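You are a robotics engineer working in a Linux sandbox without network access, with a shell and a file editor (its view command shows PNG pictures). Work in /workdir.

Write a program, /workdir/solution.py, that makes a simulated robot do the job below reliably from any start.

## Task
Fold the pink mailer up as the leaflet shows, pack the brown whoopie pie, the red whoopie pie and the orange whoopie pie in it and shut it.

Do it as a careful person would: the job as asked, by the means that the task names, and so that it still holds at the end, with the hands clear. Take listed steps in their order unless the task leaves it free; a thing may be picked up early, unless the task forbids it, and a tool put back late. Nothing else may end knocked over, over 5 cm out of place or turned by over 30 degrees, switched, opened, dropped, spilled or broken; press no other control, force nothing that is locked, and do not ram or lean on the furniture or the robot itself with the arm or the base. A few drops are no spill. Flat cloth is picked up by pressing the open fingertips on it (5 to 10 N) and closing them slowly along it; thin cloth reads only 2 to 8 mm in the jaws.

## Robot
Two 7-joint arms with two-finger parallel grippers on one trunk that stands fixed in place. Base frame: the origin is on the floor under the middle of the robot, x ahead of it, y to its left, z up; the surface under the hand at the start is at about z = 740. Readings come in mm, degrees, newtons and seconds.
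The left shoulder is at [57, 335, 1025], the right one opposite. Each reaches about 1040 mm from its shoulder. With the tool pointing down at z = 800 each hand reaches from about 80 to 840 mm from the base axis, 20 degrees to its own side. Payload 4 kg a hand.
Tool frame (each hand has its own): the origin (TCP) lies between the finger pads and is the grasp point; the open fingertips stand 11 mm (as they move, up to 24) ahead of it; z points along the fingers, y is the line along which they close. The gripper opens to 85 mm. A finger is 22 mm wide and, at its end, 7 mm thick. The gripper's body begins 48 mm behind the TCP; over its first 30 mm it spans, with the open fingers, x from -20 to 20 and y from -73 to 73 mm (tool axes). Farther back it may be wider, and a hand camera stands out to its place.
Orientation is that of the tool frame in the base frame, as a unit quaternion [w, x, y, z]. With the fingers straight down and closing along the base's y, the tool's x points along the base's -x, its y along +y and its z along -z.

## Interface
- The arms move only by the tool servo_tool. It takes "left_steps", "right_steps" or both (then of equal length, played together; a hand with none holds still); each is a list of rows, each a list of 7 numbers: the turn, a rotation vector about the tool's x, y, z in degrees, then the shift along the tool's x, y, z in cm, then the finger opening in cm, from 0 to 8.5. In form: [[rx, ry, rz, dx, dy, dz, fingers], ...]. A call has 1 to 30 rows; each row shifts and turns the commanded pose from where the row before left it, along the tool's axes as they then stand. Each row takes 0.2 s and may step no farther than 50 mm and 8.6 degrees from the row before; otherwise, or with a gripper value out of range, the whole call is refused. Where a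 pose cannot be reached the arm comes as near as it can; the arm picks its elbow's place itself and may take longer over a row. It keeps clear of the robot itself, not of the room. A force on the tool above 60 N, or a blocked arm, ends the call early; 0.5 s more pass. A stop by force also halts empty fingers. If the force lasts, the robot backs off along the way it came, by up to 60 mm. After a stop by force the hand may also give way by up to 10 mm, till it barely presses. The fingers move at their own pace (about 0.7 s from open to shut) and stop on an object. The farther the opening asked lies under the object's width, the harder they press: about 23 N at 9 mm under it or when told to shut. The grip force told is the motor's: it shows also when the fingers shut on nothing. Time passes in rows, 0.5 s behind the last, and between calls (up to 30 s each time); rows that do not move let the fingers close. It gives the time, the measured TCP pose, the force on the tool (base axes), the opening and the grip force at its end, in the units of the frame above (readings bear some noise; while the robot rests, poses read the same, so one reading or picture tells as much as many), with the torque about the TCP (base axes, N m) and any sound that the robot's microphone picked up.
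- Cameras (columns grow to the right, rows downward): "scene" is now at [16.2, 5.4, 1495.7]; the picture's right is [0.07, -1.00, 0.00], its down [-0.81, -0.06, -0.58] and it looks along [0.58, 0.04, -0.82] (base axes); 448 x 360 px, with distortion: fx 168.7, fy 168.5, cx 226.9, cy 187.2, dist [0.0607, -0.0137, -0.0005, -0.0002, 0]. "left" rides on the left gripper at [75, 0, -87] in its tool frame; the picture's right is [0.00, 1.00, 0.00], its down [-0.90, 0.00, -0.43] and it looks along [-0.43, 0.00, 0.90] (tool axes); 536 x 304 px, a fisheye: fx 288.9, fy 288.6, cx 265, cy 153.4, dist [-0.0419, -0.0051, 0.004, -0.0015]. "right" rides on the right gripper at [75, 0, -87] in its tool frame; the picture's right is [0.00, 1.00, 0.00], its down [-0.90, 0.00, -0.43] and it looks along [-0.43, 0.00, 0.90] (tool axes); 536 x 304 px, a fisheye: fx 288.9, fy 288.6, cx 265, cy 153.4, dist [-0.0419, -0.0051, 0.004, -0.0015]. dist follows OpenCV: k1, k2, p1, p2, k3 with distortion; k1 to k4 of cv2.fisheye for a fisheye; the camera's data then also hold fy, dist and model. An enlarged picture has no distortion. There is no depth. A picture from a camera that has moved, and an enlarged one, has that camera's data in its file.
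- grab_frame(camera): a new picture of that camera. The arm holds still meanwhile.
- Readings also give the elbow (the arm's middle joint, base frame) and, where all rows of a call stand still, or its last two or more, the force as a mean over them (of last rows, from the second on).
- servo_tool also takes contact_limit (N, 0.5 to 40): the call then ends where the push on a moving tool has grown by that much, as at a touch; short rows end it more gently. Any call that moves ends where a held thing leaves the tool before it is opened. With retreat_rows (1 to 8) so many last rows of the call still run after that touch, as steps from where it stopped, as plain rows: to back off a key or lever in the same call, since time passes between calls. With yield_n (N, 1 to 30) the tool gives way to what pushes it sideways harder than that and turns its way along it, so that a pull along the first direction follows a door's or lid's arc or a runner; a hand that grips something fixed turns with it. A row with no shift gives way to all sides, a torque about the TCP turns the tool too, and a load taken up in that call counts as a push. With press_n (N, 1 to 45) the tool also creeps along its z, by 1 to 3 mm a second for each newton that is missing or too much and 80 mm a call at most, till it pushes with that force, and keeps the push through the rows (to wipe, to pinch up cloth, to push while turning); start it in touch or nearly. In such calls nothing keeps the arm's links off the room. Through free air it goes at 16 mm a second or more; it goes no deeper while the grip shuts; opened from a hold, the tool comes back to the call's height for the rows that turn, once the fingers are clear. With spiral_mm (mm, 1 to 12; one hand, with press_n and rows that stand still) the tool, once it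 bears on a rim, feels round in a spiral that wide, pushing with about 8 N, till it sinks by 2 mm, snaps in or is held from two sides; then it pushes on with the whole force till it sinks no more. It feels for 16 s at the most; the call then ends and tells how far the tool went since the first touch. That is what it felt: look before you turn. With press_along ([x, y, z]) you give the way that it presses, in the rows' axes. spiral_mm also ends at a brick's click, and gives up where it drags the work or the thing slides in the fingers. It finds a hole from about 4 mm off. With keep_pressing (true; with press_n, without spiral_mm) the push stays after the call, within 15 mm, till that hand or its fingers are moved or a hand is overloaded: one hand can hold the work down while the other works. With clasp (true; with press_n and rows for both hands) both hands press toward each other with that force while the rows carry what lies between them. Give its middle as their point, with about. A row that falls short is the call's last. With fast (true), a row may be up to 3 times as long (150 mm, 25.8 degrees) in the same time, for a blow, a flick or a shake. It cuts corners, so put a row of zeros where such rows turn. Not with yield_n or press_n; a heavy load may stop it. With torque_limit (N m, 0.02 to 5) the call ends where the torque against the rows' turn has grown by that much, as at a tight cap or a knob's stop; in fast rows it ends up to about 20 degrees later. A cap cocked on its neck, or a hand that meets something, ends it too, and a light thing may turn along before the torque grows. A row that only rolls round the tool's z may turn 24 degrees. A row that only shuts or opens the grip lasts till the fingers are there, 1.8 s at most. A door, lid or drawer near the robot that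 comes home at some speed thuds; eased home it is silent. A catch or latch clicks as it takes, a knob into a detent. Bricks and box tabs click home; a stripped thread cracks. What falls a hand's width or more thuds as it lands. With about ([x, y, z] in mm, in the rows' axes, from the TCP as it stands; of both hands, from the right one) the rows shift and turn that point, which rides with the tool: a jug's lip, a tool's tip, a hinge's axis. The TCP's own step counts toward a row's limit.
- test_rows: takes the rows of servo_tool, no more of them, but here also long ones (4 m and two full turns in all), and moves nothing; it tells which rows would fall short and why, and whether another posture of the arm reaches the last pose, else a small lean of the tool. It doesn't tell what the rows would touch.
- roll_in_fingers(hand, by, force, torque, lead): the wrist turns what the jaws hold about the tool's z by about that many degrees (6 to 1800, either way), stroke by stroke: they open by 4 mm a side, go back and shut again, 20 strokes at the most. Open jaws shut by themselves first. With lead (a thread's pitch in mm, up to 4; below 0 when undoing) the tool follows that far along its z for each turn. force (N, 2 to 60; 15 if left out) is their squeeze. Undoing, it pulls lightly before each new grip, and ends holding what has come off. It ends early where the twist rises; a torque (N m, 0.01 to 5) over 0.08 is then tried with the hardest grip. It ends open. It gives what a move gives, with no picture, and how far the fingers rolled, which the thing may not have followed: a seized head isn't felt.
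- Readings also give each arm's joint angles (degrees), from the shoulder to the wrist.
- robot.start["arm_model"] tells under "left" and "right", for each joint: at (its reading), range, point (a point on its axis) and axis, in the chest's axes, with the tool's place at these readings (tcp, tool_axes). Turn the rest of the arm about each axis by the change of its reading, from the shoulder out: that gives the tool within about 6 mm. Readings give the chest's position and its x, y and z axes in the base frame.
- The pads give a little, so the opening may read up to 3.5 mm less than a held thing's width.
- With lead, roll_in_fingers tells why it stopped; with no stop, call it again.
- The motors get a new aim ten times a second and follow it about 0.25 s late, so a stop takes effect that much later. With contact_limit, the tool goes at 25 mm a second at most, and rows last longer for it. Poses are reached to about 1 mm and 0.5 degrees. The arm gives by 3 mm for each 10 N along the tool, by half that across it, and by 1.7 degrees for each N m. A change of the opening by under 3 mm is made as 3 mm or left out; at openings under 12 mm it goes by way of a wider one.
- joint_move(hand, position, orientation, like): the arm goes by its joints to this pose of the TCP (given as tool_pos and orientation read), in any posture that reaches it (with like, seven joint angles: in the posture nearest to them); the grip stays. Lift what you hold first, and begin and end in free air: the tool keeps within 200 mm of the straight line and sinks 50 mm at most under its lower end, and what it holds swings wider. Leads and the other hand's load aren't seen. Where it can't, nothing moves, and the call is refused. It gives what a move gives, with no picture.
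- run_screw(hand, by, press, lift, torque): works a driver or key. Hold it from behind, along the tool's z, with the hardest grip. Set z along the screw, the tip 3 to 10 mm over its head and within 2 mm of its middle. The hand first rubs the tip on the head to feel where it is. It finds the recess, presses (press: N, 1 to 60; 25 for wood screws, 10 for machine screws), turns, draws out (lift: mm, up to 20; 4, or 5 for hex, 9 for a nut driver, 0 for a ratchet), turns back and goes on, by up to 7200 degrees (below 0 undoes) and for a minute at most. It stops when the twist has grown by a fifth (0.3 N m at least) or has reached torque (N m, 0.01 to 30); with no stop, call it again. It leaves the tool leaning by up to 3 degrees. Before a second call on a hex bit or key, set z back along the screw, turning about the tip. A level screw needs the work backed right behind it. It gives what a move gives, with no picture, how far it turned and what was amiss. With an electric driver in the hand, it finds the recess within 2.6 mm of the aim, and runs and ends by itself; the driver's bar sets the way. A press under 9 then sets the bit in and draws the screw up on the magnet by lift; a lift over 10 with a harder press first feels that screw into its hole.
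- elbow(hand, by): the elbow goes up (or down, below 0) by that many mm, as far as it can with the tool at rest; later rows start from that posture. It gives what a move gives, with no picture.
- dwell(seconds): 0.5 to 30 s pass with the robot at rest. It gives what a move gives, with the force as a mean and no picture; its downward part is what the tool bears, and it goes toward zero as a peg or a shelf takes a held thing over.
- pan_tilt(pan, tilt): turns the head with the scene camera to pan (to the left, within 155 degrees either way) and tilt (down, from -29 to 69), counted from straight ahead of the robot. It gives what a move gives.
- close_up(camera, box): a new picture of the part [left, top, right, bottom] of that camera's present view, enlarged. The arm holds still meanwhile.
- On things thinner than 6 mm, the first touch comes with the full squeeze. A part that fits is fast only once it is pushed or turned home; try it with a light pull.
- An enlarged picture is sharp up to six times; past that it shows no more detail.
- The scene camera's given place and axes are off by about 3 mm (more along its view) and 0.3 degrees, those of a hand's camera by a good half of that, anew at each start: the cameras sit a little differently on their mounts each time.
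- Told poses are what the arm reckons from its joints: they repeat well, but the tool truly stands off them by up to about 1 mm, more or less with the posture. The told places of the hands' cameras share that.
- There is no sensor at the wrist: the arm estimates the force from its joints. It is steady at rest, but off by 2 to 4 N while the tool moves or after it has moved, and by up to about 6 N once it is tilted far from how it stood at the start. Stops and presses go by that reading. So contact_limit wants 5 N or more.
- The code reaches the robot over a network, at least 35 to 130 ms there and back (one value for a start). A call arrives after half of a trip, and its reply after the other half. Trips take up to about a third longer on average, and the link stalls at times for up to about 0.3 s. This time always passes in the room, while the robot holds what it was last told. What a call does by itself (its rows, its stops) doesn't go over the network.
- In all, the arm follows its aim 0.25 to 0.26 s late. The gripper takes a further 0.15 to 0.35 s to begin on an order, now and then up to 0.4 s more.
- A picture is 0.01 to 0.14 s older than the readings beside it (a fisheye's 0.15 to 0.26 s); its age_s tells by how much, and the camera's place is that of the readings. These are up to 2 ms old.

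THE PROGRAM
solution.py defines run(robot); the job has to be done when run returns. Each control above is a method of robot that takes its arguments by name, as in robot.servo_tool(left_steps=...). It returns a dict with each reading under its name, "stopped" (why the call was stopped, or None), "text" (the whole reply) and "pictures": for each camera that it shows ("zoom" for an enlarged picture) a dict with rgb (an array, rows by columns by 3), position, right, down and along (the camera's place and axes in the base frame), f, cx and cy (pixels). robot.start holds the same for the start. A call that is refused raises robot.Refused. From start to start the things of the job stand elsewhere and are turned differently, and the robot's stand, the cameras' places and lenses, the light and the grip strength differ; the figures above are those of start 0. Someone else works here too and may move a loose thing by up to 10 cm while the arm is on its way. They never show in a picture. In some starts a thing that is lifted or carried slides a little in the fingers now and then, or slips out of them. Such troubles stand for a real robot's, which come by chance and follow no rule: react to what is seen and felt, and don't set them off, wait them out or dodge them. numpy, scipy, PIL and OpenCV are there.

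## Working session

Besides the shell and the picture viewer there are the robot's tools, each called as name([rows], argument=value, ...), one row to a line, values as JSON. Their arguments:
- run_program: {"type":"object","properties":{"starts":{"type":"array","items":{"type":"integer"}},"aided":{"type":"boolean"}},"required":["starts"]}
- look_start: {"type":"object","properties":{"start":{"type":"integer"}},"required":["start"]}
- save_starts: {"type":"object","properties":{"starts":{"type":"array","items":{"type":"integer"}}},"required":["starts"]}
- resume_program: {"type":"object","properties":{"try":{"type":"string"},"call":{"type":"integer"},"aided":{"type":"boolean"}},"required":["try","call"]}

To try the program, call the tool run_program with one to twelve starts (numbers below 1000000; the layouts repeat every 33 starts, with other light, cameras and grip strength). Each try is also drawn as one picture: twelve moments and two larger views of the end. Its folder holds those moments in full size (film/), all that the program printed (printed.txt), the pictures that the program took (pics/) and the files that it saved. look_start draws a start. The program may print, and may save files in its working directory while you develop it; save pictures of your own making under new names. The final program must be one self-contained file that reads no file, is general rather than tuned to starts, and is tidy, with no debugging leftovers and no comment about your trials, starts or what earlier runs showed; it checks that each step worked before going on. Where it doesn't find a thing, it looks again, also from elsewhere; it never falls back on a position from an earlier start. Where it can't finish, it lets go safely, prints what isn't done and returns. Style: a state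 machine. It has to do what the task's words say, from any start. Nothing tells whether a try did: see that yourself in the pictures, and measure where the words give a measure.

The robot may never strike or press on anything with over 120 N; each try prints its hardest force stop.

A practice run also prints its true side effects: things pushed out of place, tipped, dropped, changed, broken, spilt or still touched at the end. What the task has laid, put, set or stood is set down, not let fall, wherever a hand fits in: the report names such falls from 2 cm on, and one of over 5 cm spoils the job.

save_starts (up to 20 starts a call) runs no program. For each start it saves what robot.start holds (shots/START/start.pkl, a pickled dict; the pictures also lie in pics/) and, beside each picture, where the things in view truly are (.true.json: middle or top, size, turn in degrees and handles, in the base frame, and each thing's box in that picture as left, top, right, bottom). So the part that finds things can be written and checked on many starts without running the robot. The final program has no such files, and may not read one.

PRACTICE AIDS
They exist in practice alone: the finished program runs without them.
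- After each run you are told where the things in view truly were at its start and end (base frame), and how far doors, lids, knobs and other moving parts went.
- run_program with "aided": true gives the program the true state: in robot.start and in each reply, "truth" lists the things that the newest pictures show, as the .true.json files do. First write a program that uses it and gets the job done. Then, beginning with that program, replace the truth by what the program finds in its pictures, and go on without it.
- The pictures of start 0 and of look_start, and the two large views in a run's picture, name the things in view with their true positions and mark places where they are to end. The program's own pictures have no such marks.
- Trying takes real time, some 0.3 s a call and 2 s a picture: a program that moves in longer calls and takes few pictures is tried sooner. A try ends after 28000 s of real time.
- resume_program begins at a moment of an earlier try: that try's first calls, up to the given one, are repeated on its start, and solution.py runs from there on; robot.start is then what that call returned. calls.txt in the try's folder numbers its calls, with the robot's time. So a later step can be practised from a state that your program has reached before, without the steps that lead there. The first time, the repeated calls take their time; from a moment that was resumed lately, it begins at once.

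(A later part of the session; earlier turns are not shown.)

```bash
cd /workdir && cat src/g_work.py
```

```text
# ---------------------------------------------------------------------------------------------------
# The motions on the mailer
#
# A crease springs back by about two fifths, so each one is folded well past its angle and held there.
# ---------------------------------------------------------------------------------------------------

WALL_Y = 51.5
RIM = 59.5
LID_LENGTH = 99.3
LID_HINGE = vec(0, 51, 59.7)
NOTCH = vec(147.5, 53, 0)  # the corner between an ear and a side wall
CAGES = [{LEFT: vec(x, y, 0), RIGHT: vec(-x, -y, 0)} for x in (-1, 1) for y in (-1, 1)]
REAR_NOTCHES = {LEFT: vec(-1, 1, 0), RIGHT: vec(1, 1, 0)}


def parking_pose(hand):
    return vec(350, -SIDE[hand] * 420, TABLE_HEIGHT + 260, 0, 0, SIDE[hand] * 90, 0)


def slope(elevation):
    """Along a panel that points to the front and up by this angle, and its normal into the box."""
    return vec(0, -cos(elevation), sin(elevation)), vec(0, -sin(elevation), -cos(elevation))


class Work:
    """The hands' ways in the mailer's frame. A spin of 0 has the hand's camera toward the mailer's
    front, 90 toward the other hand and 180 toward the lid."""

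    def __init__(self, robot):
        self.arms = Arms(robot)
        self.mailer = None
        self.table = None
        self.picked_at = None

    def pose(self, hand, point, lean=(0, 0), spin=0, opening=0):
        heading = usable_heading(hand, self.mailer.yaw - 90 - SIDE[hand] * spin)
        return vec(*self.mailer.world(point), *self.mailer.axes[:2, :2] @ lean, heading, opening)

    def aimed(self, hand, point, back, camera_side, opening=0):
        axes = self.mailer.axes
        return pose_of(hand, self.mailer.world(point), axes @ back, axes @ camera_side, opening)

    def finger_depth(self, hand, normal, lean, spin):
        """How far the shut fingers stand out from the middle of their tips along a direction."""
        axes = tool_frame(self.pose(hand, (0, 0, 0), lean, spin))[1]
        x, y, z = axes.T @ self.mailer.axes @ normal
        return max(11 * abs(x) + 6.5 * abs(y), 7.5 * abs(x) + 13 * abs(y) - 5 * z)

    def pushing(self, hand, point, normal, lean, spin):
        """The pose in which the shut fingers push along normal on the card whose middle plane holds point."""
        depth = HALF_CARD + self.finger_depth(hand, normal, lean, spin)
        return self.pose(hand, point - depth * normal, lean, spin)

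    def tip(self, hand):
        return self.mailer.local(self.arms.tip(hand))

    def lifted(self, hand, height, opening=None):
        return raised(self.arms.aim[hand], height, opening)

    def at_least(self, hand, height):
        """The hand's pose, lifted to this height above the table if it is lower."""
        return self.lifted(hand, max(0, TABLE_HEIGHT + height - self.arms.aim[hand][2]))

    def hold(self, hand, point, lean, spin, force, hover):
        """Hold the mailer on the table by pressing on a point of it."""
        def above(height):
            return self.pose(hand, vec(*point) + height * EZ, lean, spin)

        self.arms.travel({hand: [above(hover)]})
        self.arms.move({hand: [above(13)]})
        if self.arms.touch(hand, above(-8)) is None:
            raise Trouble("the mailer is not under the holding hand")
        self.arms.press_down(hand, force)

    def is_at(self, hand, point):
        return np.linalg.norm(self.tip(hand) - point) < 15

    def park(self, *hands):
        """Take hands up and out of the head camera's sight."""
        self.rise(*hands)
        self.arms.travel({hand: [parking_pose(hand)] for hand in hands})

    def square_up(self, *hands):
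        """Park hands and bring their arms into the posture that keeps them off the trunk and each other."""
        self.park(*hands)
        for hand in hands:
            self.arms.change_posture(hand, parking_pose(hand))

    def back_off(self, hand):
        """Let go, and draw the hand back along its fingers."""
        self.arms.adopt(hand)
        opened = self.lifted(hand, 0, min(85, self.arms.opening(hand) + 10))
        drawn = opened - vec(*70 * self.arms.axes(hand)[:, 2], 0, 0, 0, 0)
        self.arms.travel({hand: [opened] * 4 + [drawn]}, step=12)

    def rise(self, *hands, height=150):
        self.arms.travel({hand: [self.at_least(hand, height)] for hand in hands})

    def hover_over(self, hand, point, sense):
        """Hold the hand's camera over a point of the base frame, from the one side or the other."""
        away = point - self.arms.shoulder[hand]
        heading = np.degrees(np.arctan2(away[1], away[0])) + 90 * sense
        self.arms.travel({hand: [vec(*point + (60 * cos(heading), 60 * sin(heading), 170), 0, 0, heading, 0)]})

    # Sliding the flat blank. A grip tells in which notch each hand's finger stands: opposite notches cage
    # the blank, and the two rear ones draw it squarely toward the robot.

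    def cage(self, places, grip, gap, height=None):
        """The fingers' ways for the blank's places; without a height they feel along the table."""
        middle, ways = places[len(places) // 2], {}
        for hand, signs in grip.items():
            away = middle.world(signs * NOTCH) - self.arms.shoulder[hand]
            bearing = np.degrees(np.arctan2(away[1], away[0]))
            quarters = round(wrap(bearing - middle.yaw) / 90)
            heading = bearing + wrap(middle.yaw + 90 * quarters - bearing)
            point = signs * (NOTCH + ((6.5, 11, 0) if quarters % 2 else (11, 6.5, 0)) + gap)
            tips = np.array([place.world(point) for place in places])
            margin = self.table.margin(tips)
            level = np.where(np.diff(margin, append=margin[-1]) > 0.2, np.interp(margin, (-4, 4), (0.8, -1)), -1)
            level -= np.interp(margin, (-38, -22), (12, 0))  # card droops beyond the table's edge
            tips[:, 2] += level if height is None else height
            poses = [self.arms.within_reach(hand, vec(*tip, 0, 0, heading + place.yaw - middle.yaw, 0))
                     for tip, place in zip(tips, places)]
            ways[hand] = [raised(pose, np.abs(tool_frame(pose)[1][2, :2]) @ (11, 6.5)) for pose in poses]
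        return ways

    def choose_grip(self, route):
        """The cage that serves best, and the part of the route for which it serves."""
        def part(grip):
            crossed = [unit(place.axes @ (grip[LEFT] * NOTCH))[1] < cos(75) for place in route] + [True]
            return route[:crossed.index(True)]

        def worth(grip):
            places = part(grip)
            if len(places) < 2:
                return -np.inf
            poses = np.array(list(self.cage(places, grip, 0, 0).values()))
            room = self.table.room(route[0].world([1.15 * signs * NOTCH for signs in grip.values()])).min()
            overhang = (self.table.margin(poses[..., :3]) < 0).sum()
            return len(places) - 0.3 * overhang - 0.4 * np.abs(poses[..., 3:5]).max() - 4 * max(0, 22 - room)

        best = max(CAGES, key=worth)
        return best, part(best)

    def over_notches(self, places, grip):
        self.rise(*HANDS, height=110)
        self.arms.travel({hand: way[:1] for hand, way in self.cage(places, grip, 12, 110).items()})

    def slide_blank(self, places, grip, quick=False):
        def at(index, gap, height=None):
            return {hand: [way[index]] for hand, way in self.cage(places, grip, gap, height).items()}

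        self.arms.move(at(0, 12, 22))
        if self.arms.move(at(0, 12, 5), step=4, contact_limit=7):
            raise Trouble("something lies in a notch of the blank")
        self.arms.move(at(0, 12, 1), step=4)
        self.arms.move(at(0, 5), step=3)
        pace = {"step": 2 * SNATCH, "turn": 20, "fast": True} if quick else {"step": 10, "turn": 4}
        self.arms.move(self.cage(places, grip, 0.7), **pace)
        self.arms.move(at(-1, 7, 2), step=4)
        self.arms.travel(at(-1, 12, 110))

    # Front and back wall; sense is -1 for the front and 1 for the back.

    def on_wall(self, hand, sense, x, angle, lean, spin):
        normal = vec(0, -sense * sin(angle), cos(angle))
        point = vec(x, sense * (WALL_Y + 47 * cos(angle)), HALF_CARD + 47 * sin(angle))
        return self.pushing(hand, point, normal, lean, spin)

    def crease_wall(self, hand, sense, x, lean, spin, last_lean, goal):
        """Push the upright wall over to the goal, making up for the arm's give, and let it come back."""
        self.arms.move({hand: [self.on_wall(hand, sense, x, a, lean, spin) for a in np.linspace(100, goal, 6)]},
                       step=10)
        depth = HALF_CARD + self.finger_depth(hand, vec(0, -sense * sin(goal), cos(goal)), lean, spin)
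        asked = goal
        for _ in range(6):
            _, y, z = self.tip(hand) * (1, sense, 1) - (0, WALL_Y, HALF_CARD)
            reached = np.degrees(np.arctan2(z, y) + np.arcsin(depth / np.hypot(y, z)))
            if reached > goal - 1 or np.linalg.norm(self.arms.force(hand)) > 36:
                break
            asked += min(6, 1.4 * (goal - reached))
            self.arms.move({hand: [self.on_wall(hand, sense, x, asked, lean, spin)]}, step=3)
        self.arms.wait(8)
        way = zip(np.linspace(goal, 65, 6), np.linspace(lean, last_lean, 6))
        self.arms.move({hand: [self.on_wall(hand, sense, x, a, leaning, spin) for a, leaning in way]}, step=15)

    FRONT_LEAN = (-20, -52)
    SIDEWAYS = (78, 0)

    def get_under_lid(self, rock):
        """Rock the blank over the table's edge, so that the right fingers can slip under its far end."""
        def left(height):
            return self.pose(LEFT, (-30, -95, height), self.FRONT_LEAN, 90)

        def right(*point):
            return self.pose(RIGHT, point, self.SIDEWAYS, 180)

        self.arms.travel({LEFT: [left(70)], RIGHT: [right(150, 230, 110)]})
        self.arms.move({LEFT: [left(14)], RIGHT: [right(115, 222, 48)]})
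        if rock:
            self.arms.move({LEFT: [left(-12)]}, step=3)
        self.arms.move({RIGHT: [right(64, 222, 48)]}, step=15)
        self.arms.move({LEFT: [left(15)]}, step=4)
        self.hold(LEFT, (0, -18, 3), self.FRONT_LEAN, 90, force=30, hover=37)

    def fold_back_wall(self, goal):
        def behind(angle, radius, x, lean):
            point = (x, WALL_Y + radius * cos(angle) + 12 * sin(angle), 1.5 + radius * sin(angle) - 12 * cos(angle))
            return self.pose(RIGHT, point, lean, 180)

        way = ((25, 177, 64, self.SIDEWAYS), (40, 177, 64, self.SIDEWAYS), (55, 177, 64, (70, 5)),
               (70, 170, 60, (60, 10)), (85, 165, 55, (50, 20)), (92, 120, 35, (30, 25)))
        self.arms.move({RIGHT: [behind(*at) for at in way] + [self.on_wall(RIGHT, 1, 0, 90, (0, 28), 180)]}, step=15)
        self.crease_wall(RIGHT, 1, 0, (0, 20), 180, (15, 35), goal)
        self.arms.travel({LEFT: [self.lifted(LEFT, 40)], RIGHT: [self.pose(RIGHT, (0, 105, 45), (15, 35), 180)]})
        self.arms.travel({LEFT: [self.pose(LEFT, (-60, -130, 90), (-18, -34))],
                          RIGHT: [self.pose(RIGHT, (200, 110, 120), (30, 10), 180)]})

    def hold_floor_from_right(self, x):
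        self.arms.travel({RIGHT: [self.pose(RIGHT, (200, 15, 120), (45, -5))]})
        self.hold(RIGHT, (x, 22, 3), (45, -5), 0, force=30, hover=67)

    def fold_front_wall(self, x, goal):
        """Lift the wall from below, where it overhangs the table."""
        low, high = vec(-18, -34), vec(-18, -18)
        self.arms.travel({LEFT: [self.pose(LEFT, (-60, -130, 90), low)]})
        self.arms.move({LEFT: [self.pose(LEFT, (x, y, z), low) for y, z in ((-140, 30), (-122, -20), (-109, -20))]})
        way = [self.on_wall(LEFT, -1, x, a, low + (high - low) * max(0, a / 45 - 1), 0) for a in range(0, 91, 10)]
        self.arms.move({LEFT: way}, step=6)
        self.crease_wall(LEFT, -1, x, high, 0, high, goal)
        self.arms.travel({LEFT: [self.pose(LEFT, (x, -110, 45), high)], RIGHT: [self.lifted(RIGHT, 90)]})
        self.arms.travel({LEFT: [self.pose(LEFT, (-60, -130, 100), high)],
                          RIGHT: [self.pose(RIGHT, (220, 0, 130), (30, 0))]})

    def push_back(self, distance):
        """Push the mailer away from the robot with open fingers on its front wall."""
        def at(y, z):
            return self.pose(LEFT, (0, y, z), (0, 0), 0, 85)

        self.arms.travel({LEFT: [at(-95, 80)]})
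        self.arms.move({LEFT: [at(-82, 17)]})
        self.arms.move({LEFT: [at(distance - 66, 17)]}, step=8)
        away = self.pose(LEFT, (-130, distance - 100, 130))
        self.arms.travel({LEFT: [at(distance - 92, 17), at(distance - 100, 80), away]})

    def push_left(self, distance):
        """Push the box to the left with open fingers on its right wall."""
        def at(x, z):
            return self.pose(RIGHT, (x, 2, z), (12, -16), 90, 56)

        self.arms.travel({RIGHT: [at(140, 90)]})
        self.arms.move({RIGHT: [at(130, 22)]})
        self.arms.move({RIGHT: [at(116 - distance, 22)]}, step=8)
        self.arms.travel({RIGHT: [at(140 - distance, 22), self.pose(RIGHT, (220 - distance, 0, 130), (30, 0), 90)]})

    # Ears and side walls: the hand of that side works while the other one holds the floor down.

    def beside(self, hand):
        return self.pose(hand, (SIDE[hand] * 210, 0, 125), (SIDE[hand] * 45, 0), 90)

    def stand_by(self):
        """Both hands to the sides of the box."""
        self.rise(*HANDS, height=115)
        self.arms.travel({hand: [self.beside(hand)] for hand in HANDS})

    def brace(self, hand):
        side = SIDE[hand]
        point = (side * 28, 7, 3)
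        if not self.is_at(hand, point):
            self.stand_by()
            self.hold(hand, point, (side * 11, -11), -40, force=25, hover=110)

    def fold_ear(self, hand, sense, goal):
        side = SIDE[hand]
        lean = (side * 50, -8 if sense > 0 else 0)

        def free(x, y, z):
            return self.pose(hand, (side * x, sense * y, z), lean, 90)

        def on_ear(angle):
            radius = np.interp(angle, (100, 140), (32, 39))
            point = vec(side * (100 + radius * cos(angle)), sense * (WALL_Y - radius * sin(angle)), 17)
            return self.pushing(hand, point, vec(-side * sin(angle), -sense * cos(angle), 0), lean, 90)

        self.arms.travel({hand: [free(205, 100, 70), free(180, 125, 35), free(135, 122, 17)]})
        angles = (*range(-15, 121, 15), goal - 20, goal - 10, goal)
        self.arms.move({hand: [free(128, 95, 17)] + [on_ear(a) for a in angles]}, step=8)
        self.arms.wait(6)
        self.arms.move({hand: [on_ear(a) for a in (120, 95, 70)] + [free(150, 20, 25), free(190, 20, 70)]}, step=15)

    SIDE_LENGTH = 121.4  # from the floor's crease to the free edge of the inner wall

    def on_side(self, hand, angle, radius, lean=0, lower=0.0):
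        side = SIDE[hand]
        point = (side * (103.3 + radius * cos(angle) + 1.5 * sin(angle) + 11 * cos(lean)),
                 np.interp(angle, (20, 50), (28, 0)), radius * sin(angle) - 11 * sin(lean) - lower)
        return self.pose(hand, point, (side * lean, 0), 90)

    def pick_up_side(self, hand, preload):
        """Raise the flat side by rubbing a finger up its free edge, then slide the finger under it."""
        length = self.SIDE_LENGTH
        self.arms.travel({hand: [self.on_side(hand, 12, length + 14)]})
        table = self.arms.touch(hand, self.on_side(hand, 0, length + 14, lower=3))
        lower = 0.1 if table is None else float(np.clip(self.mailer.z - table[2], -1.5, 1.5)) + 0.1
        self.arms.travel({hand: [self.on_side(hand, 5, length + 12)]}, step=6)

        def at(angle, radius, lean=0):
            return self.on_side(hand, angle, radius, lean, lower)

        for first in (True, False):
            self.arms.move({hand: [at(3, length + 8)]})
            self.arms.move({hand: [at(0, length + 5)]}, step=3)
            self.arms.move({hand: [at(0, length - preload)]}, step=2)
            if first:  # a short stroke leaves the edge a little off the table
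                self.arms.move({hand: [at(7, length - preload), at(7, length + 12)]}, step=3)
        self.arms.move({hand: [at(4, 116), at(9, 116, 20), at(15, 114, 38), at(22, 106, 45)]}, step=3, turn=4)

    def stand_up_side(self, hand):
        """Stand the outer wall up and bend the inner wall in over the box, then let both spring back."""
        side = SIDE[hand]

        def over(angle):
            point = vec(side * (103.3 - 38 * sin(angle)), 0, RIM + 38 * cos(angle) + 4 * sin(angle))
            normal = vec(-side * cos(angle), 0, -sin(angle))
            return self.pushing(hand, point, normal, (side * np.interp(angle, (0, 60), (45, 25)), 0), 90)

        way = ((30, 102), (42, 98), (55, 95), (66, 90), (76, 80), (90, 76))
        if self.arms.move({hand: [self.on_side(hand, *at, 45) for at in way]}, step=6, contact_limit=25):
            raise Trouble("the side has caught on the hand")
        self.arms.wait(5)
        self.arms.move({hand: [over(a) for a in (0, 15, 30, 45, 55, 65, 75, 85)]}, step=6)
        self.arms.wait(6)
        away = self.pose(hand, (side * 215, 0, 80), (side * 45, 0), 90)
        self.arms.move({hand: [over(a) for a in (70, 50, 30, 10)] + [away]}, step=15)

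    def jaws_on_side(self, hand, x, z, lean, opening):
        """The outer finger's pad is at (x, z), the other finger nearer the box's middle."""
        side = SIDE[hand]
        point = (side * (x - opening / 2 * cos(lean)), 3, z + opening / 2 * sin(lean))
        return self.pose(hand, point, (side * lean, -12 * (1 - lean / 50)), 0, opening)

    def roll_side(self, hand):
        """Take the side between open jaws and roll the inner wall down into the box."""
        def jaws(*way):
            return {hand: [self.jaws_on_side(hand, *at) for at in way]}

        self.arms.travel(jaws((225, 55, 50, 0), (225, 50, 50, 48)))
        self.arms.move(jaws((200, 36, 50, 48), (160, 38, 50, 48)), step=10)
        self.arms.move(jaws((130, 46, 50, 48), (104.8, 47, 50, 48)), step=5)
        self.arms.move(jaws((104.8, 46, 22, 45), (104.8, 46, 0, 42)), turn=4)
        self.arms.move(jaws((104.8, 33, 0, 39), (104.8, 22, 0, 33)), step=3)

    def over_side(self, hand, x, z, opening):
        return self.pose(hand, (SIDE[hand] * x, 3, z), (0, -12), 0, opening)

    def pinch_side(self, hand):
        """Close the jaws that stand astride the double wall, till the inner wall is upright. Its tab drags
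        on the floor, so they take it low down, and lower still if it sticks."""
        def narrowing(height, *openings):
            return [self.jaws_on_side(hand, 104.8, height, 0, opening) for opening in openings]

        for height in (13, 10):
            self.arms.move({hand: narrowing(height, 29, 29, 29, 25, 21, 17, 17)})
            self.arms.move({hand: narrowing(height, 13, 13, 10, 10) + [self.over_side(hand, 100, height, 0)] * 4})
            self.arms.wait(2)
            if self.arms.opening(hand) < 13:
                break
        self.arms.move({hand: [self.lifted(hand, 0, 22)] * 2})
        self.arms.travel({hand: [self.over_side(hand, 100, 85, 22)]})

    def press_side(self, hand, height):
        """Press on the top of the double wall, so that its tab goes into the slot."""
        self.arms.travel({hand: [self.over_side(hand, 98, 85, 0)] * 2})
        self.arms.move({hand: [self.over_side(hand, 98, 70, 0)]})
        self.arms.move({hand: [self.over_side(hand, 98, height, 0)]}, step=3)
        self.arms.travel({hand: [self.over_side(hand, 98, 100, 0)]})

    # The pies are soft, so the left hand holds them lightly.

    PIE_LEAN = (0, -12)
    PIE_GRIP = 46.5
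    GRIP_HEIGHT = 6  # of the fingertips above the pie's foot
    FIRST_LIFT = 12

    def at_pie(self, sticker, height, opening):
        """The pose with the fingertips this high above a pie's foot, which is on the board or on the table."""
        foot = sticker[2] - STICKER_HEIGHT - TABLE_HEIGHT
        foot = max(foot, BOARD_HEIGHT) if foot > 3 else 0
        pose = vec(*sticker[:2], TABLE_HEIGHT + foot + height, -12, 0, -180, opening)
        while self.arms.stretch(LEFT, pose) > LONGEST_ARM and pose[3] > -32:
            pose[3] -= 1
        return pose

    def in_box(self, x, y, z, opening):
        return self.pose(LEFT, (x, y, z), self.PIE_LEAN, 0, opening)

    def round_lid(self, start, end):
        """Corners of a way between the pies' side of the table and the box that keeps off the open lid."""
        def corner(pose):
            x, y, z = self.mailer.local(pose[:3])
            return vec(*self.mailer.world((min(x, -245) if y > 0 else -190, y, z)), *pose[3:])

        return [corner(start), corner(end)]

    def holds_pie(self):
        return self.arms.grips(LEFT) and abs(self.arms.opening(LEFT) - self.PIE_GRIP) < 3

    def lift_pie(self, sticker):
        self.picked_at = self.at_pie(sticker, self.GRIP_HEIGHT, self.PIE_GRIP)
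        self.arms.move({LEFT: [self.picked_at] * 6})
        self.arms.move({LEFT: [raised(self.picked_at, self.FIRST_LIFT)]}, step=6)

    def set_pie_down(self):
        """Stand the pie where it was picked, and open the fingers round it."""
        self.arms.move({LEFT: [self.picked_at] + [raised(self.picked_at, 0, 70)] * 4}, step=7)

    def carry_pie(self, x, y):
        """Take the pie over the wall and stand it on the box's floor."""
        start, end = self.at_least(LEFT, 64), self.in_box(x, y - 15, 82, self.PIE_GRIP)
        way = [start, *self.round_lid(start, self.in_box(0, -5, 82, self.PIE_GRIP)), end]
        legs = ((way + [self.in_box(x, y, 52, self.PIE_GRIP)], 25),
                ([self.in_box(x, y, 2 * HALF_CARD + self.GRIP_HEIGHT + 2, self.PIE_GRIP)], 7))
        for way, step in legs:
            if not self.holds_pie() or self.arms.move({LEFT: way}, step=step, carrying=True):
                raise Trouble("the pie is not in the fingers")

    def put_pie_back(self):
        start, end = self.at_least(LEFT, 82), raised(self.picked_at, 60)
        self.arms.move({LEFT: [start, *self.round_lid(start, end), end]}, step=25)
        self.set_pie_down()

    def release_pie(self):
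        self.arms.move({LEFT: [self.lifted(LEFT, 0, 56)] * 4})
        x, y, _ = self.tip(LEFT)
        self.arms.move({LEFT: [self.in_box(x, y - 6, 50, 56)]}, step=12)
        self.arms.travel({LEFT: [self.in_box(x, y - 18, 95, 56), self.in_box(0, -5, 95, 0)]})

    def shove_pie(self, place, goal):
        """Push a pie on the box's floor from its place to the goal with the shut fingers."""
        way = unit(vec(*goal, 0) - vec(*place, 0))
        reach = PIE_RADIUS + self.finger_depth(LEFT, way, self.PIE_LEAN, 0)

        def behind(point, gap, z):
            return self.in_box(*(point - (reach + gap) * way[:2]), z, 0)

        self.arms.move({LEFT: [behind(place, 5, 95), behind(place, 5, 45)]}, step=25)
        self.arms.move({LEFT: [behind(place, 5, 14), behind(goal, 0, 14), behind(goal, 5, 14)]}, step=7)
        self.arms.travel({LEFT: [behind(goal, 5, 60), self.in_box(0, -5, 95, 0)]})

    # The lid; its elevation is 0 when it is shut.

    def hold_rim(self, hand):
        side = SIDE[hand]
        point = (side * 56, -WALL_Y, RIM + 4)
        if not self.is_at(hand, point):
            self.stand_by()
            self.hold(hand, point, (side * 52, -3), 90, force=20, hover=40)

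    def fold_wing(self, hand, elevation, pinch):
        """Sweep the wing round with one finger, then pinch it toward the lid."""
        side = SIDE[hand]
        along, inward = slope(elevation)
        back, camera_side = side * EX * sin(60) + along * cos(60), along * sin(60) - side * EX * cos(60)

        def at(x, depth, opening):
            point = LID_HINGE + side * x * EX + 50 * along + (depth - 0.5 - opening / 2) * inward - 11 * camera_side
            return self.aimed(hand, point, back, camera_side, opening)

        def on_wing(angle):
            radius = np.interp(angle, (0, 60), (34, 42))
            return at(92 + radius * cos(angle) + 1.5 * sin(angle), radius * sin(angle) - 1.5 * cos(angle) - 6.5,
                      np.interp(angle, (50, 90), (0, 44)))

        self.arms.travel({hand: [raised(at(190, -35, 0), 30)]})
        self.arms.move({hand: [at(128, -30, 0)]}, step=20)
        self.arms.move({hand: [on_wing(a) for a in (0, 15, 30, 45)]}, step=6)
        self.arms.move({hand: [on_wing(a) for a in range(55, 91, 7)] + [at(76, 35, 40), at(56, 28, 32)]}, step=4)
        self.arms.move({hand: [at(56, w - 1.5, w) for w in (27, 22, pinch, pinch, pinch, pinch)]})
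        self.arms.wait(7)
        self.arms.move({hand: [at(56, 30, 36), at(80, 35, 44), at(135, 35, 44)]}, step=8)
        self.arms.travel({hand: [raised(at(190, 20, 0), 30)]})

    def bend_flap(self, elevation, fold, goal):
        """Pinch the tuck flap and turn it about its crease."""
        def at(lid, flap, opening, reach=12):
            along = slope(lid - flap)[0]
            point = LID_HINGE + 30 * EX + LID_LENGTH * slope(lid)[0] + reach * along
            return self.aimed(RIGHT, point, along, -EX, opening)

        start = max(fold, 23)
        self.arms.travel({RIGHT: [raised(self.arms.aim[RIGHT], 90), at(elevation, start, 70, 80)]})
        self.arms.move({RIGHT: [at(elevation, start, 70)]}, step=15)
        self.arms.move({RIGHT: [at(elevation, start, 0)] * 5})
        if self.arms.opening(RIGHT) < 1.2:
            raise Trouble("the flap is not in the fingers")
        self.arms.move({RIGHT: [at(*state, 0) for state in np.linspace((elevation, start), (143, goal), 9)]}, turn=5)
        self.arms.wait(7)
        self.arms.move({RIGHT: [at(*state, 0) for state in np.linspace((143, goal), (111, 70), 5)]}, turn=5)
        self.arms.move({RIGHT: [at(111, 70, 40)] * 3})
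        self.arms.travel({RIGHT: [at(111, 70, 40, 80)]}, step=15)

    def flank_lid(self):
        """The left hand before the box and the right one behind its lid."""
        self.arms.travel({LEFT: [self.pose(LEFT, (-150, -130, 130))],
                          RIGHT: [self.pose(RIGHT, (40, 130, 245), (0, 0), 180)]})

    def lower_lid(self, elevation):
        """Crease the lid's hinge by pushing the lid nearly shut, with the left fingers as a stop in front."""
        def on_lid(angle, gap=0):
            along, inward = slope(angle)
            point = LID_HINGE + np.interp(angle, (9, 45, 110), (64, 72, 84)) * along - gap * inward
            return self.pushing(RIGHT, point, inward, (0, 0), 180)

        def stop(y, z):
            return self.pose(LEFT, (0, y, z), (-8, -42), 0, 85)

        self.arms.travel({RIGHT: [raised(on_lid(elevation, 25), 50)], LEFT: [stop(-115, 70)]})
        self.arms.move({RIGHT: [on_lid(elevation, 20)], LEFT: [stop(-78, 33)]})
        self.arms.move({LEFT: [stop(-61.5, 33)]}, step=4)
        self.arms.move({RIGHT: [on_lid(a) for a in np.linspace(elevation, 38, 6)]}, step=8)
        self.arms.travel({LEFT: [stop(-115, 35)]}, step=15)
        self.arms.move({RIGHT: [on_lid(a) for a in (22, 7)]}, step=6)
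        self.arms.wait(7)
        self.arms.move({RIGHT: [on_lid(a) for a in (20, 35, 50, 58)]}, step=10)
        self.arms.travel({RIGHT: [self.lifted(RIGHT, 30), self.pose(RIGHT, (0, 110, 160), (0, 12), 180)],
                          LEFT: [self.pose(LEFT, (0, -130, 90), (0, -10)), self.pose(LEFT, (-150, -130, 130))]})

    def tuck_flap(self, elevation, fold, extra):
        """Draw the flap back and down behind the front wall, with the right fingers as a stop behind."""
        def on_flap(lid, flap, gap=0):
            along, inward = slope(lid - flap)
            lean = np.interp(lid - flap, (-80, 0), (35, 12))
            point = LID_HINGE + LID_LENGTH * slope(lid)[0] + 26 * along - (HALF_CARD + gap) * inward
            return self.pose(LEFT, point - 11 * vec(0, cos(lean), sin(lean)), (0, -lean))

        def stop(y, z):
            return self.pose(RIGHT, (0, y, z), (0, 12), 180, 85)

        self.arms.travel({LEFT: [self.pose(LEFT, (0, -130, 175), (0, -20)), on_flap(elevation + 16, fold)],
                          RIGHT: [stop(100, 150)]})
        self.arms.move({RIGHT: [stop(76, 50)]})
        self.arms.move({RIGHT: [stop(63.5, 50)]}, step=4)
        way = ((elevation + 5, fold), (39, fold), (38, 80), (37, 98), (36, 106 + extra), (34, 116 + extra),
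               (27, 116 + extra), (21, 112 + extra))
        self.arms.move({LEFT: [on_flap(*state) for state in way]}, step=4)
        self.arms.move({LEFT: [on_flap(21, 104, 3), on_flap(21, 104, 25)]}, step=4)
        self.arms.travel({LEFT: [self.pose(LEFT, (0, -120, 120), (0, -10)), self.pose(LEFT, (-150, -130, 130))],
                          RIGHT: [stop(85, 50), stop(100, 130)]})

    def press_lid(self, elevation):
        def on_lid(angle, gap=0):
            along, inward = slope(angle)
            return self.pushing(RIGHT, LID_HINGE + 80 * along - gap * inward, inward, (8, 0), 180)

        self.arms.travel({RIGHT: [self.lifted(RIGHT, 20, 0), on_lid(elevation + 8, 25)]})
        self.arms.move({RIGHT: [on_lid(a) for a in np.linspace(elevation + 5, -3.5, 4)]}, step=4)
        self.arms.wait(8)
        self.arms.travel({RIGHT: [self.lifted(RIGHT, 20)]}, step=4)
        self.arms.travel({RIGHT: [self.lifted(RIGHT, 60), self.pose(RIGHT, (220, 0, 150), (20, 0), 90)]})
```

```bash
cd /workdir && cat src/a_head.py src/d_z_pies.py src/e_arms.py src/f_eyes.py
```

```text
"""Fold the pink mailer, pack the three whoopie pies in it and shut it.

The program is a state machine (see STATES). In most states one hand holds the mailer, the cameras
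measure it, the other hand folds a part of it, and the cameras check what came of that.

Units are mm, degrees, newtons and seconds. The mailer's frame has its origin on the table under the
middle of the floor panel, X to its right, Y toward the lid and Z up.
"""
from collections import Counter, namedtuple
from contextlib import suppress

import cv2
import numpy as np
from scipy.optimize import linear_sum_assignment
from scipy.spatial.transform import Rotation

LEFT, RIGHT = "left", "right"
HANDS = (LEFT, RIGHT)
SIDE = {LEFT: -1, RIGHT: 1}
OTHER = {LEFT: RIGHT, RIGHT: LEFT}
TABLE_HEIGHT = 740.0


class Trouble(Exception):
    """A step did not come out as it should. It may name an earlier state that can put this right."""

    def __init__(self, reason, back_to=None):
        super().__init__(reason)
        self.back_to = back_to


def vec(*values):
    return np.array(values, float)


def sin(degrees):
    return np.sin(np.radians(degrees))


def cos(degrees):
    return np.cos(np.radians(degrees))


def unit(v):
    return v / (np.linalg.norm(v, axis=-1, keepdims=True) + 1e-12)


def wrap(degrees):
    return (degrees + 180) % 360 - 180


def rotation(vector):
    """Matrix of a rotation vector given in degrees."""
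    return cv2.Rodrigues(np.radians(np.asarray(vector, float)))[0]


def turn_z(degrees):
    return rotation((0, 0, degrees))


EX, EY, EZ = np.eye(3)


# ---------------------------------------------------------------------------------------------------
# The pies: each has a round, pale sticker with a dark ring on its top
# ---------------------------------------------------------------------------------------------------

PIE_RADIUS = 26.5
BOARD_HEIGHT = 10.0
STICKER_HEIGHT = 35.5
STICKER_RADIUS = 14.5
RING_RADIUS = 11.5
PIE_TINTS = {"brown": (-20, -1.4, -1.0), "red": (-1, -0.53, -1.05), "orange": (-45, -0.55, -0.52)}
TINT_SPREAD = (27, 1.1, 1.4)


def find_stickers(view, centre, span, cell=1.0):
    """The pale discs on the level of centre and within span mm of it, with how well they stand out, best first."""
    steps = np.arange(-span - 24, span + 24, cell)
    spots = np.stack(np.meshgrid(steps, steps, 0), -1)[:, :, 0] + centre
    pixels = view.project(spots)
    colour = np.log(view.sample(view.rgb, pixels) + 0.04)
    paleness = 1.5 * colour[..., 2] - 0.5 * colour[..., 0]
    offsets = np.arange(-int(22 / cell), int(22 / cell) + 1) * cell
    plane = offsets + 1j * offsets[:, None]
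    disc, dome = abs(plane) < STICKER_RADIUS, (abs(plane) > STICKER_RADIUS + 1) & (abs(plane) < 21)
    sector = np.floor(np.angle(plane) / np.pi * 3) % 6

    def mean(mask):
        return cv2.filter2D(paleness, -1, (mask / mask.sum()).astype(np.float32))

    rim = disc & (abs(plane) > 7)
    contrast = np.min([mean(rim & (sector == k)) - mean(dome & (sector == k)) for k in range(6)], 0)
    score = np.where(view.shows(pixels) & (mean(disc) > -1), contrast + mean(disc) - mean(dome), 0)
    peaks = (score == cv2.dilate(score, np.ones(disc.shape))) & (contrast > 0.18) & (score > 0.55)
    peaks &= np.abs(spots - centre).max(-1) <= span
    return sorted(zip(spots[peaks], score[peaks]), key=lambda found: -found[1])


def pie_tint(view, sticker):
    """Hue, log saturation and log brightness of the dome round a sticker, on the side toward the camera."""
    near = unit((view.eye - sticker) * (1, 1, 0))
    dome = [sticker + radius * turn_z(angle) @ near - drop * EZ
            for angle in range(-100, 101, 10) for radius, drop in ((20, 2.5), (23, 4.5))]
    red, green, blue = np.log(view.sample(view.rgb, view.project(np.array(dome))) + 0.02).T
    chroma = np.median(red - green) + 1j * np.median(blue - green)
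    return vec(np.angle(chroma, deg=True), np.log(abs(chroma) + 1e-3), np.median(green))


def name_pies(view, stickers, colours):
    """Give each of these colours to the sticker that suits it best, and no sticker two of them."""
    merits = np.zeros((len(stickers), len(colours)))
    for row, (spot, strength) in zip(merits, stickers):
        misfits = (pie_tint(view, spot) - [PIE_TINTS[colour] for colour in colours]) / TINT_SPREAD
        row[:] = np.maximum(0, min(strength, 1.5) - 0.4 - (misfits ** 2).sum(1))
    return {colours[j]: stickers[i][0] for i, j in zip(*linear_sum_assignment(merits, maximize=True)) if merits[i, j]}


def measure_sticker(view, guess, span):
    """The middle of the sticker near the guess in a close view, or None. Its ring's size tells how far it is."""
    spokes = np.exp(2j * np.pi * np.arange(40) / 40)
    radii = np.arange(8.25, 15.3, 0.25)
    brightness = np.log(view.green)
    for reach, pitch in ((span, 1.0), (1, 0.2)):
        steps = np.arange(-reach, reach + pitch / 2, pitch)
        shifts = (steps + 1j * steps[:, None]).ravel()
        circles = shifts[:, None, None] + radii[:, None] * spokes
        points = guess + circles.real[..., None] * EX + circles.imag[..., None] * EY
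        profile = view.sample(brightness, view.project(points))
        darkness = (np.minimum(profile[:, :-10], profile[:, 10:]) - profile[:, 5:-5]).mean(-1)
        i, j = np.unravel_index(darkness[:, 1:-1].argmax(), darkness[:, 1:-1].shape)
        guess = guess + (shifts[i].real, shifts[i].imag, 0)
    before, peak, after = darkness[i, j:j + 3]
    if peak < 0.1:
        return None
    radius = radii[j + 6] + 0.25 * np.clip(0.5 * (before - after) / min(before - 2 * peak + after, -1e-6), -1, 1)
    return view.eye + (guess - view.eye) * RING_RADIUS / radius


# ---------------------------------------------------------------------------------------------------
# The arms
#
# A pose is [x, y, z of the fingertips' middle, lean toward x, lean toward y, heading, opening]. The
# lean is the way the hand's body stands off the vertical; the heading is where its camera sits.
# ---------------------------------------------------------------------------------------------------

LOWEST_HEADING = {LEFT: -215, RIGHT: -200}  # from here the wrist can turn once round
WRIST_LENGTH = 309.5
SHORTEST_ARM, LONGEST_ARM = 262.0, 724.0  # from the shoulder to the wrist
SHOULDER_ROOM = 155.0  # how far a wrist keeps from the other arm's shoulder
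MOST_ROWS = 30
ELBOW_OUT = [-89, 24, -94, 109, 24, 74, 77]


def tip_offset(opening):
    """How far the fingertips stand ahead of the TCP."""
    return np.sqrt(57.5 ** 2 - (opening / 2 - 5.7) ** 2) - 33.2


def swing(lean):
    return rotation((-lean[1], lean[0], 0))


def tool_frame(pose):
    axes = swing(pose[3:5]) @ turn_z(pose[5]) @ np.diag([1.0, -1.0, -1.0])
    return pose[:3] - axes[:, 2] * tip_offset(pose[6]), axes


def wrist(pose):
    position, axes = tool_frame(pose)
    return position - WRIST_LENGTH * axes[:, 2]


def usable_heading(hand, heading):
    return (heading - LOWEST_HEADING[hand]) % 360 + LOWEST_HEADING[hand]


def pose_of(hand, tip, back, camera_side, opening):
    """The pose whose body lies along back from the fingertips, with the tool's x toward camera_side."""
    lean = unit(back[:2]) * np.degrees(np.arctan2(np.hypot(*back[:2]), back[2]))
    side = swing(lean).T @ camera_side
    return vec(*tip, *lean, usable_heading(hand, np.degrees(np.arctan2(side[1], side[0]))), opening)


def raised(pose, height, opening=None):
    return vec(*pose[:2], pose[2] + height, *pose[3:6], pose[6] if opening is None else opening)


class Arms:
    """Moves the hands along ways of poses and keeps the latest readings."""

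    def __init__(self, robot):
        self.robot = robot
        self.reading = robot.start
        self.heard = ""
        chest, axes = vec(*robot.start["chest position"]), np.array(robot.start["chest axes"])
        self.shoulder = {hand: chest + robot.start["arm_model"][hand]["point"][1] @ axes for hand in HANDS}
        self.aim = {}
        for hand in HANDS:
            self.adopt(hand)

    def take(self, reply):
        self.reading = reply
        self.heard += " ".join(line for line in reply["text"].splitlines() if line.startswith("heard"))
        return reply

    def axes(self, hand):
        w, x, y, z = self.reading[hand + "_orientation"]
        return Rotation.from_quat([x, y, z, w]).as_matrix()

    def opening(self, hand):
        return self.reading[hand + "_width"]

    def tip(self, hand):
        return self.reading[hand + "_tool_pos"] + self.axes(hand)[:, 2] * tip_offset(self.opening(hand))

    def force(self, hand):
        return vec(*self.reading[hand + "_contact_force"])

    def grips(self, hand):
        return self.reading[hand + "_grip_force"] > 0.6

    def adopt(self, hand):
        """Take the measured pose as the one from which the next rows count."""
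        last = self.aim.get(hand)
        opening = min(self.opening(hand), 85) if last is None else last[6]
        axes = self.axes(hand)
        tip = self.reading[hand + "_tool_pos"] + axes[:, 2] * tip_offset(opening)
        pose = pose_of(hand, tip, -axes[:, 2], axes[:, 0], opening)
        if last is not None:
            pose[5] = last[5] + wrap(pose[5] - last[5])
        self.aim[hand] = pose

    def stretch(self, hand, pose):
        return np.linalg.norm(wrist(pose) - self.shoulder[hand])

    def within_reach(self, hand, pose):
        """The pose, swung about the fingertips as far as the arm's length and the other shoulder ask for."""
        for _ in range(35):
            stretch, axes = self.stretch(hand, pose), tool_frame(pose)[1]
            if np.linalg.norm((wrist(pose) - self.shoulder[OTHER[hand]])[:2]) < SHOULDER_ROOM:
                pivot = SIDE[hand] * unit(np.cross(EY, -axes[:, 2]))
            elif not SHORTEST_ARM <= stretch <= LONGEST_ARM:
                pivot = unit(np.cross(self.shoulder[hand] - pose[:3], axes[:, 2])) * np.sign(stretch - LONGEST_ARM)
            else:
                break
            axes = rotation(pivot) @ axes
            swung = pose_of(hand, pose[:3], -axes[:, 2], axes[:, 0], pose[6])
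            swung[5] = pose[5] + wrap(swung[5] - pose[5])
            pose = swung
        return pose

    def subdivide(self, ways, step, turn):
        """The poses of all rows; the hands reach the points of their ways together."""
        poses = {hand: [self.aim[hand]] for hand in ways}
        for k in range(max(len(way) for way in ways.values())):
            legs = {hand: (poses[hand][-1], way[min(k, len(way) - 1)]) for hand, way in ways.items()}
            needs = [1]
            for start, end in legs.values():
                change = end - start
                needs += [np.linalg.norm(change[:3]) / step, (np.hypot(*change[3:5]) + abs(change[5])) / turn,
                          np.linalg.norm(tool_frame(end)[0] - tool_frame(start)[0]) / max(step, 45)]
            count = int(np.ceil(max(needs) - 1e-6))
            for hand, (start, end) in legs.items():
                poses[hand] += list(np.linspace(start, end, count + 1)[1:])
        return {hand: way[1:] for hand, way in poses.items()}

    def rows(self, hand, poses):
        rows = []
        position, axes = tool_frame(self.aim[hand])
        for pose in poses:
            next_position, next_axes = tool_frame(pose)
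            turn = Rotation.from_matrix(axes.T @ next_axes).as_rotvec(degrees=True)
            rows.append([float(v) for v in (*turn, *(axes.T @ (next_position - position) / 10), pose[6] / 10)])
            position, axes = next_position, next_axes
        return rows

    def move(self, ways, step=45, turn=8, carrying=False, **options):
        """Follow the ways, at most step mm and turn degrees a row. Tells whether the move ended early."""
        poses = self.subdivide({hand: [self.within_reach(hand, pose) for pose in way] for hand, way in ways.items()},
                               step, turn)
        while any(poses.values()):
            steps = {hand + "_steps": self.rows(hand, way[:MOST_ROWS]) for hand, way in poses.items()}
            reply = self.take(self.robot.servo_tool(**steps, **options))
            for hand, way in poses.items():
                self.aim[hand] = way[:MOST_ROWS][-1]
            short = "out of reach" in reply["text"]
            if short or reply["stopped"] or "press_n" in options:
                for hand in poses:
                    self.adopt(hand)
            if short:
                raise Trouble("a pose is out of reach")
            done = MOST_ROWS
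            if reply["stopped"]:
                if "left the tool" not in reply["text"]:
                    if "contact_limit" in options:
                        return True
                    raise Trouble("a hand met something: " + reply["stopped"])
                if carrying and not any(map(self.grips, poses)):
                    return True
                done = int(reply["text"].partition("stopped in row ")[2].split()[0].strip(":"))
            poses = {hand: way[done:] for hand, way in poses.items()}
            if reply["stopped"] and any(poses.values()):
                poses = self.subdivide(poses, step, turn)
        return False

    def travel(self, ways, **options):
        """A move that ends in free air, where the measured pose is the commanded one."""
        ended_early = self.move(ways, **options)
        for hand in ways:
            self.adopt(hand)
        return ended_early

    def touch(self, hand, pose):
        """Go slowly toward the pose till the hand meets something. Returns the fingertips' place, or None."""
        return self.tip(hand) if self.move({hand: [pose]}, step=4, contact_limit=6) else None

    def press_down(self, hand, force):
        """Bear down, and keep doing so till the hand is moved again."""
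        down = [float(v) for v in self.axes(hand).T @ -EZ]
        self.move({hand: [self.aim[hand]] * 6}, press_n=force, keep_pressing=True, press_along=down)

    def wait(self, seconds):
        self.take(self.robot.dwell(seconds=seconds))

    def change_posture(self, hand, pose):
        """Go to the pose by the joints, ending with the elbow up and outward."""
        position, axes = tool_frame(pose)
        x, y, z, w = Rotation.from_matrix(axes).as_quat()
        self.take(self.robot.joint_move(hand=hand, position=[float(v) for v in position],
                                        orientation=[float(v) for v in (w, x, y, z)], like=ELBOW_OUT))
        self.aim[hand][5] = pose[5]
        self.adopt(hand)


class Eyes:
    """Takes pictures with the three cameras."""

    def __init__(self, robot):
        self.robot = robot
        self.cameras = {name: Camera(name) for name in ("scene", *HANDS)}
        for hand in HANDS:
            self.cameras[hand].grey = table_colour(robot.start["pictures"][hand]["rgb"])
        self.overview = None

    def turn_head(self, pan, tilt):
        self.robot.pan_tilt(pan=pan, tilt=tilt)
        self.overview = View(self.robot.grab_frame(camera="scene")["pictures"]["scene"], Camera("scene"))

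    def from_hand(self, hand):
        return View(self.robot.grab_frame(camera=hand)["pictures"][hand], self.cameras[hand])

    def from_head(self, points):
        """The head camera's picture, enlarged till the points just fit in."""
        pixels = np.clip(self.overview.project(np.asarray(points, float)), 0, self.overview.size - 1)
        box = [int(v) for v in (*pixels.min(0), *pixels.max(0) + 1)]
        return View(self.robot.close_up(camera="scene", box=box)["pictures"]["zoom"], self.cameras["scene"])

    def on_mailer(self, mailer, border=25):
        points = mailer.place(PATTERN.panel, PATTERN.point)
        return self.from_head(np.vstack([points + (dx, dy, 0) for dx in (-border, border) for dy in (-border, border)]))
```

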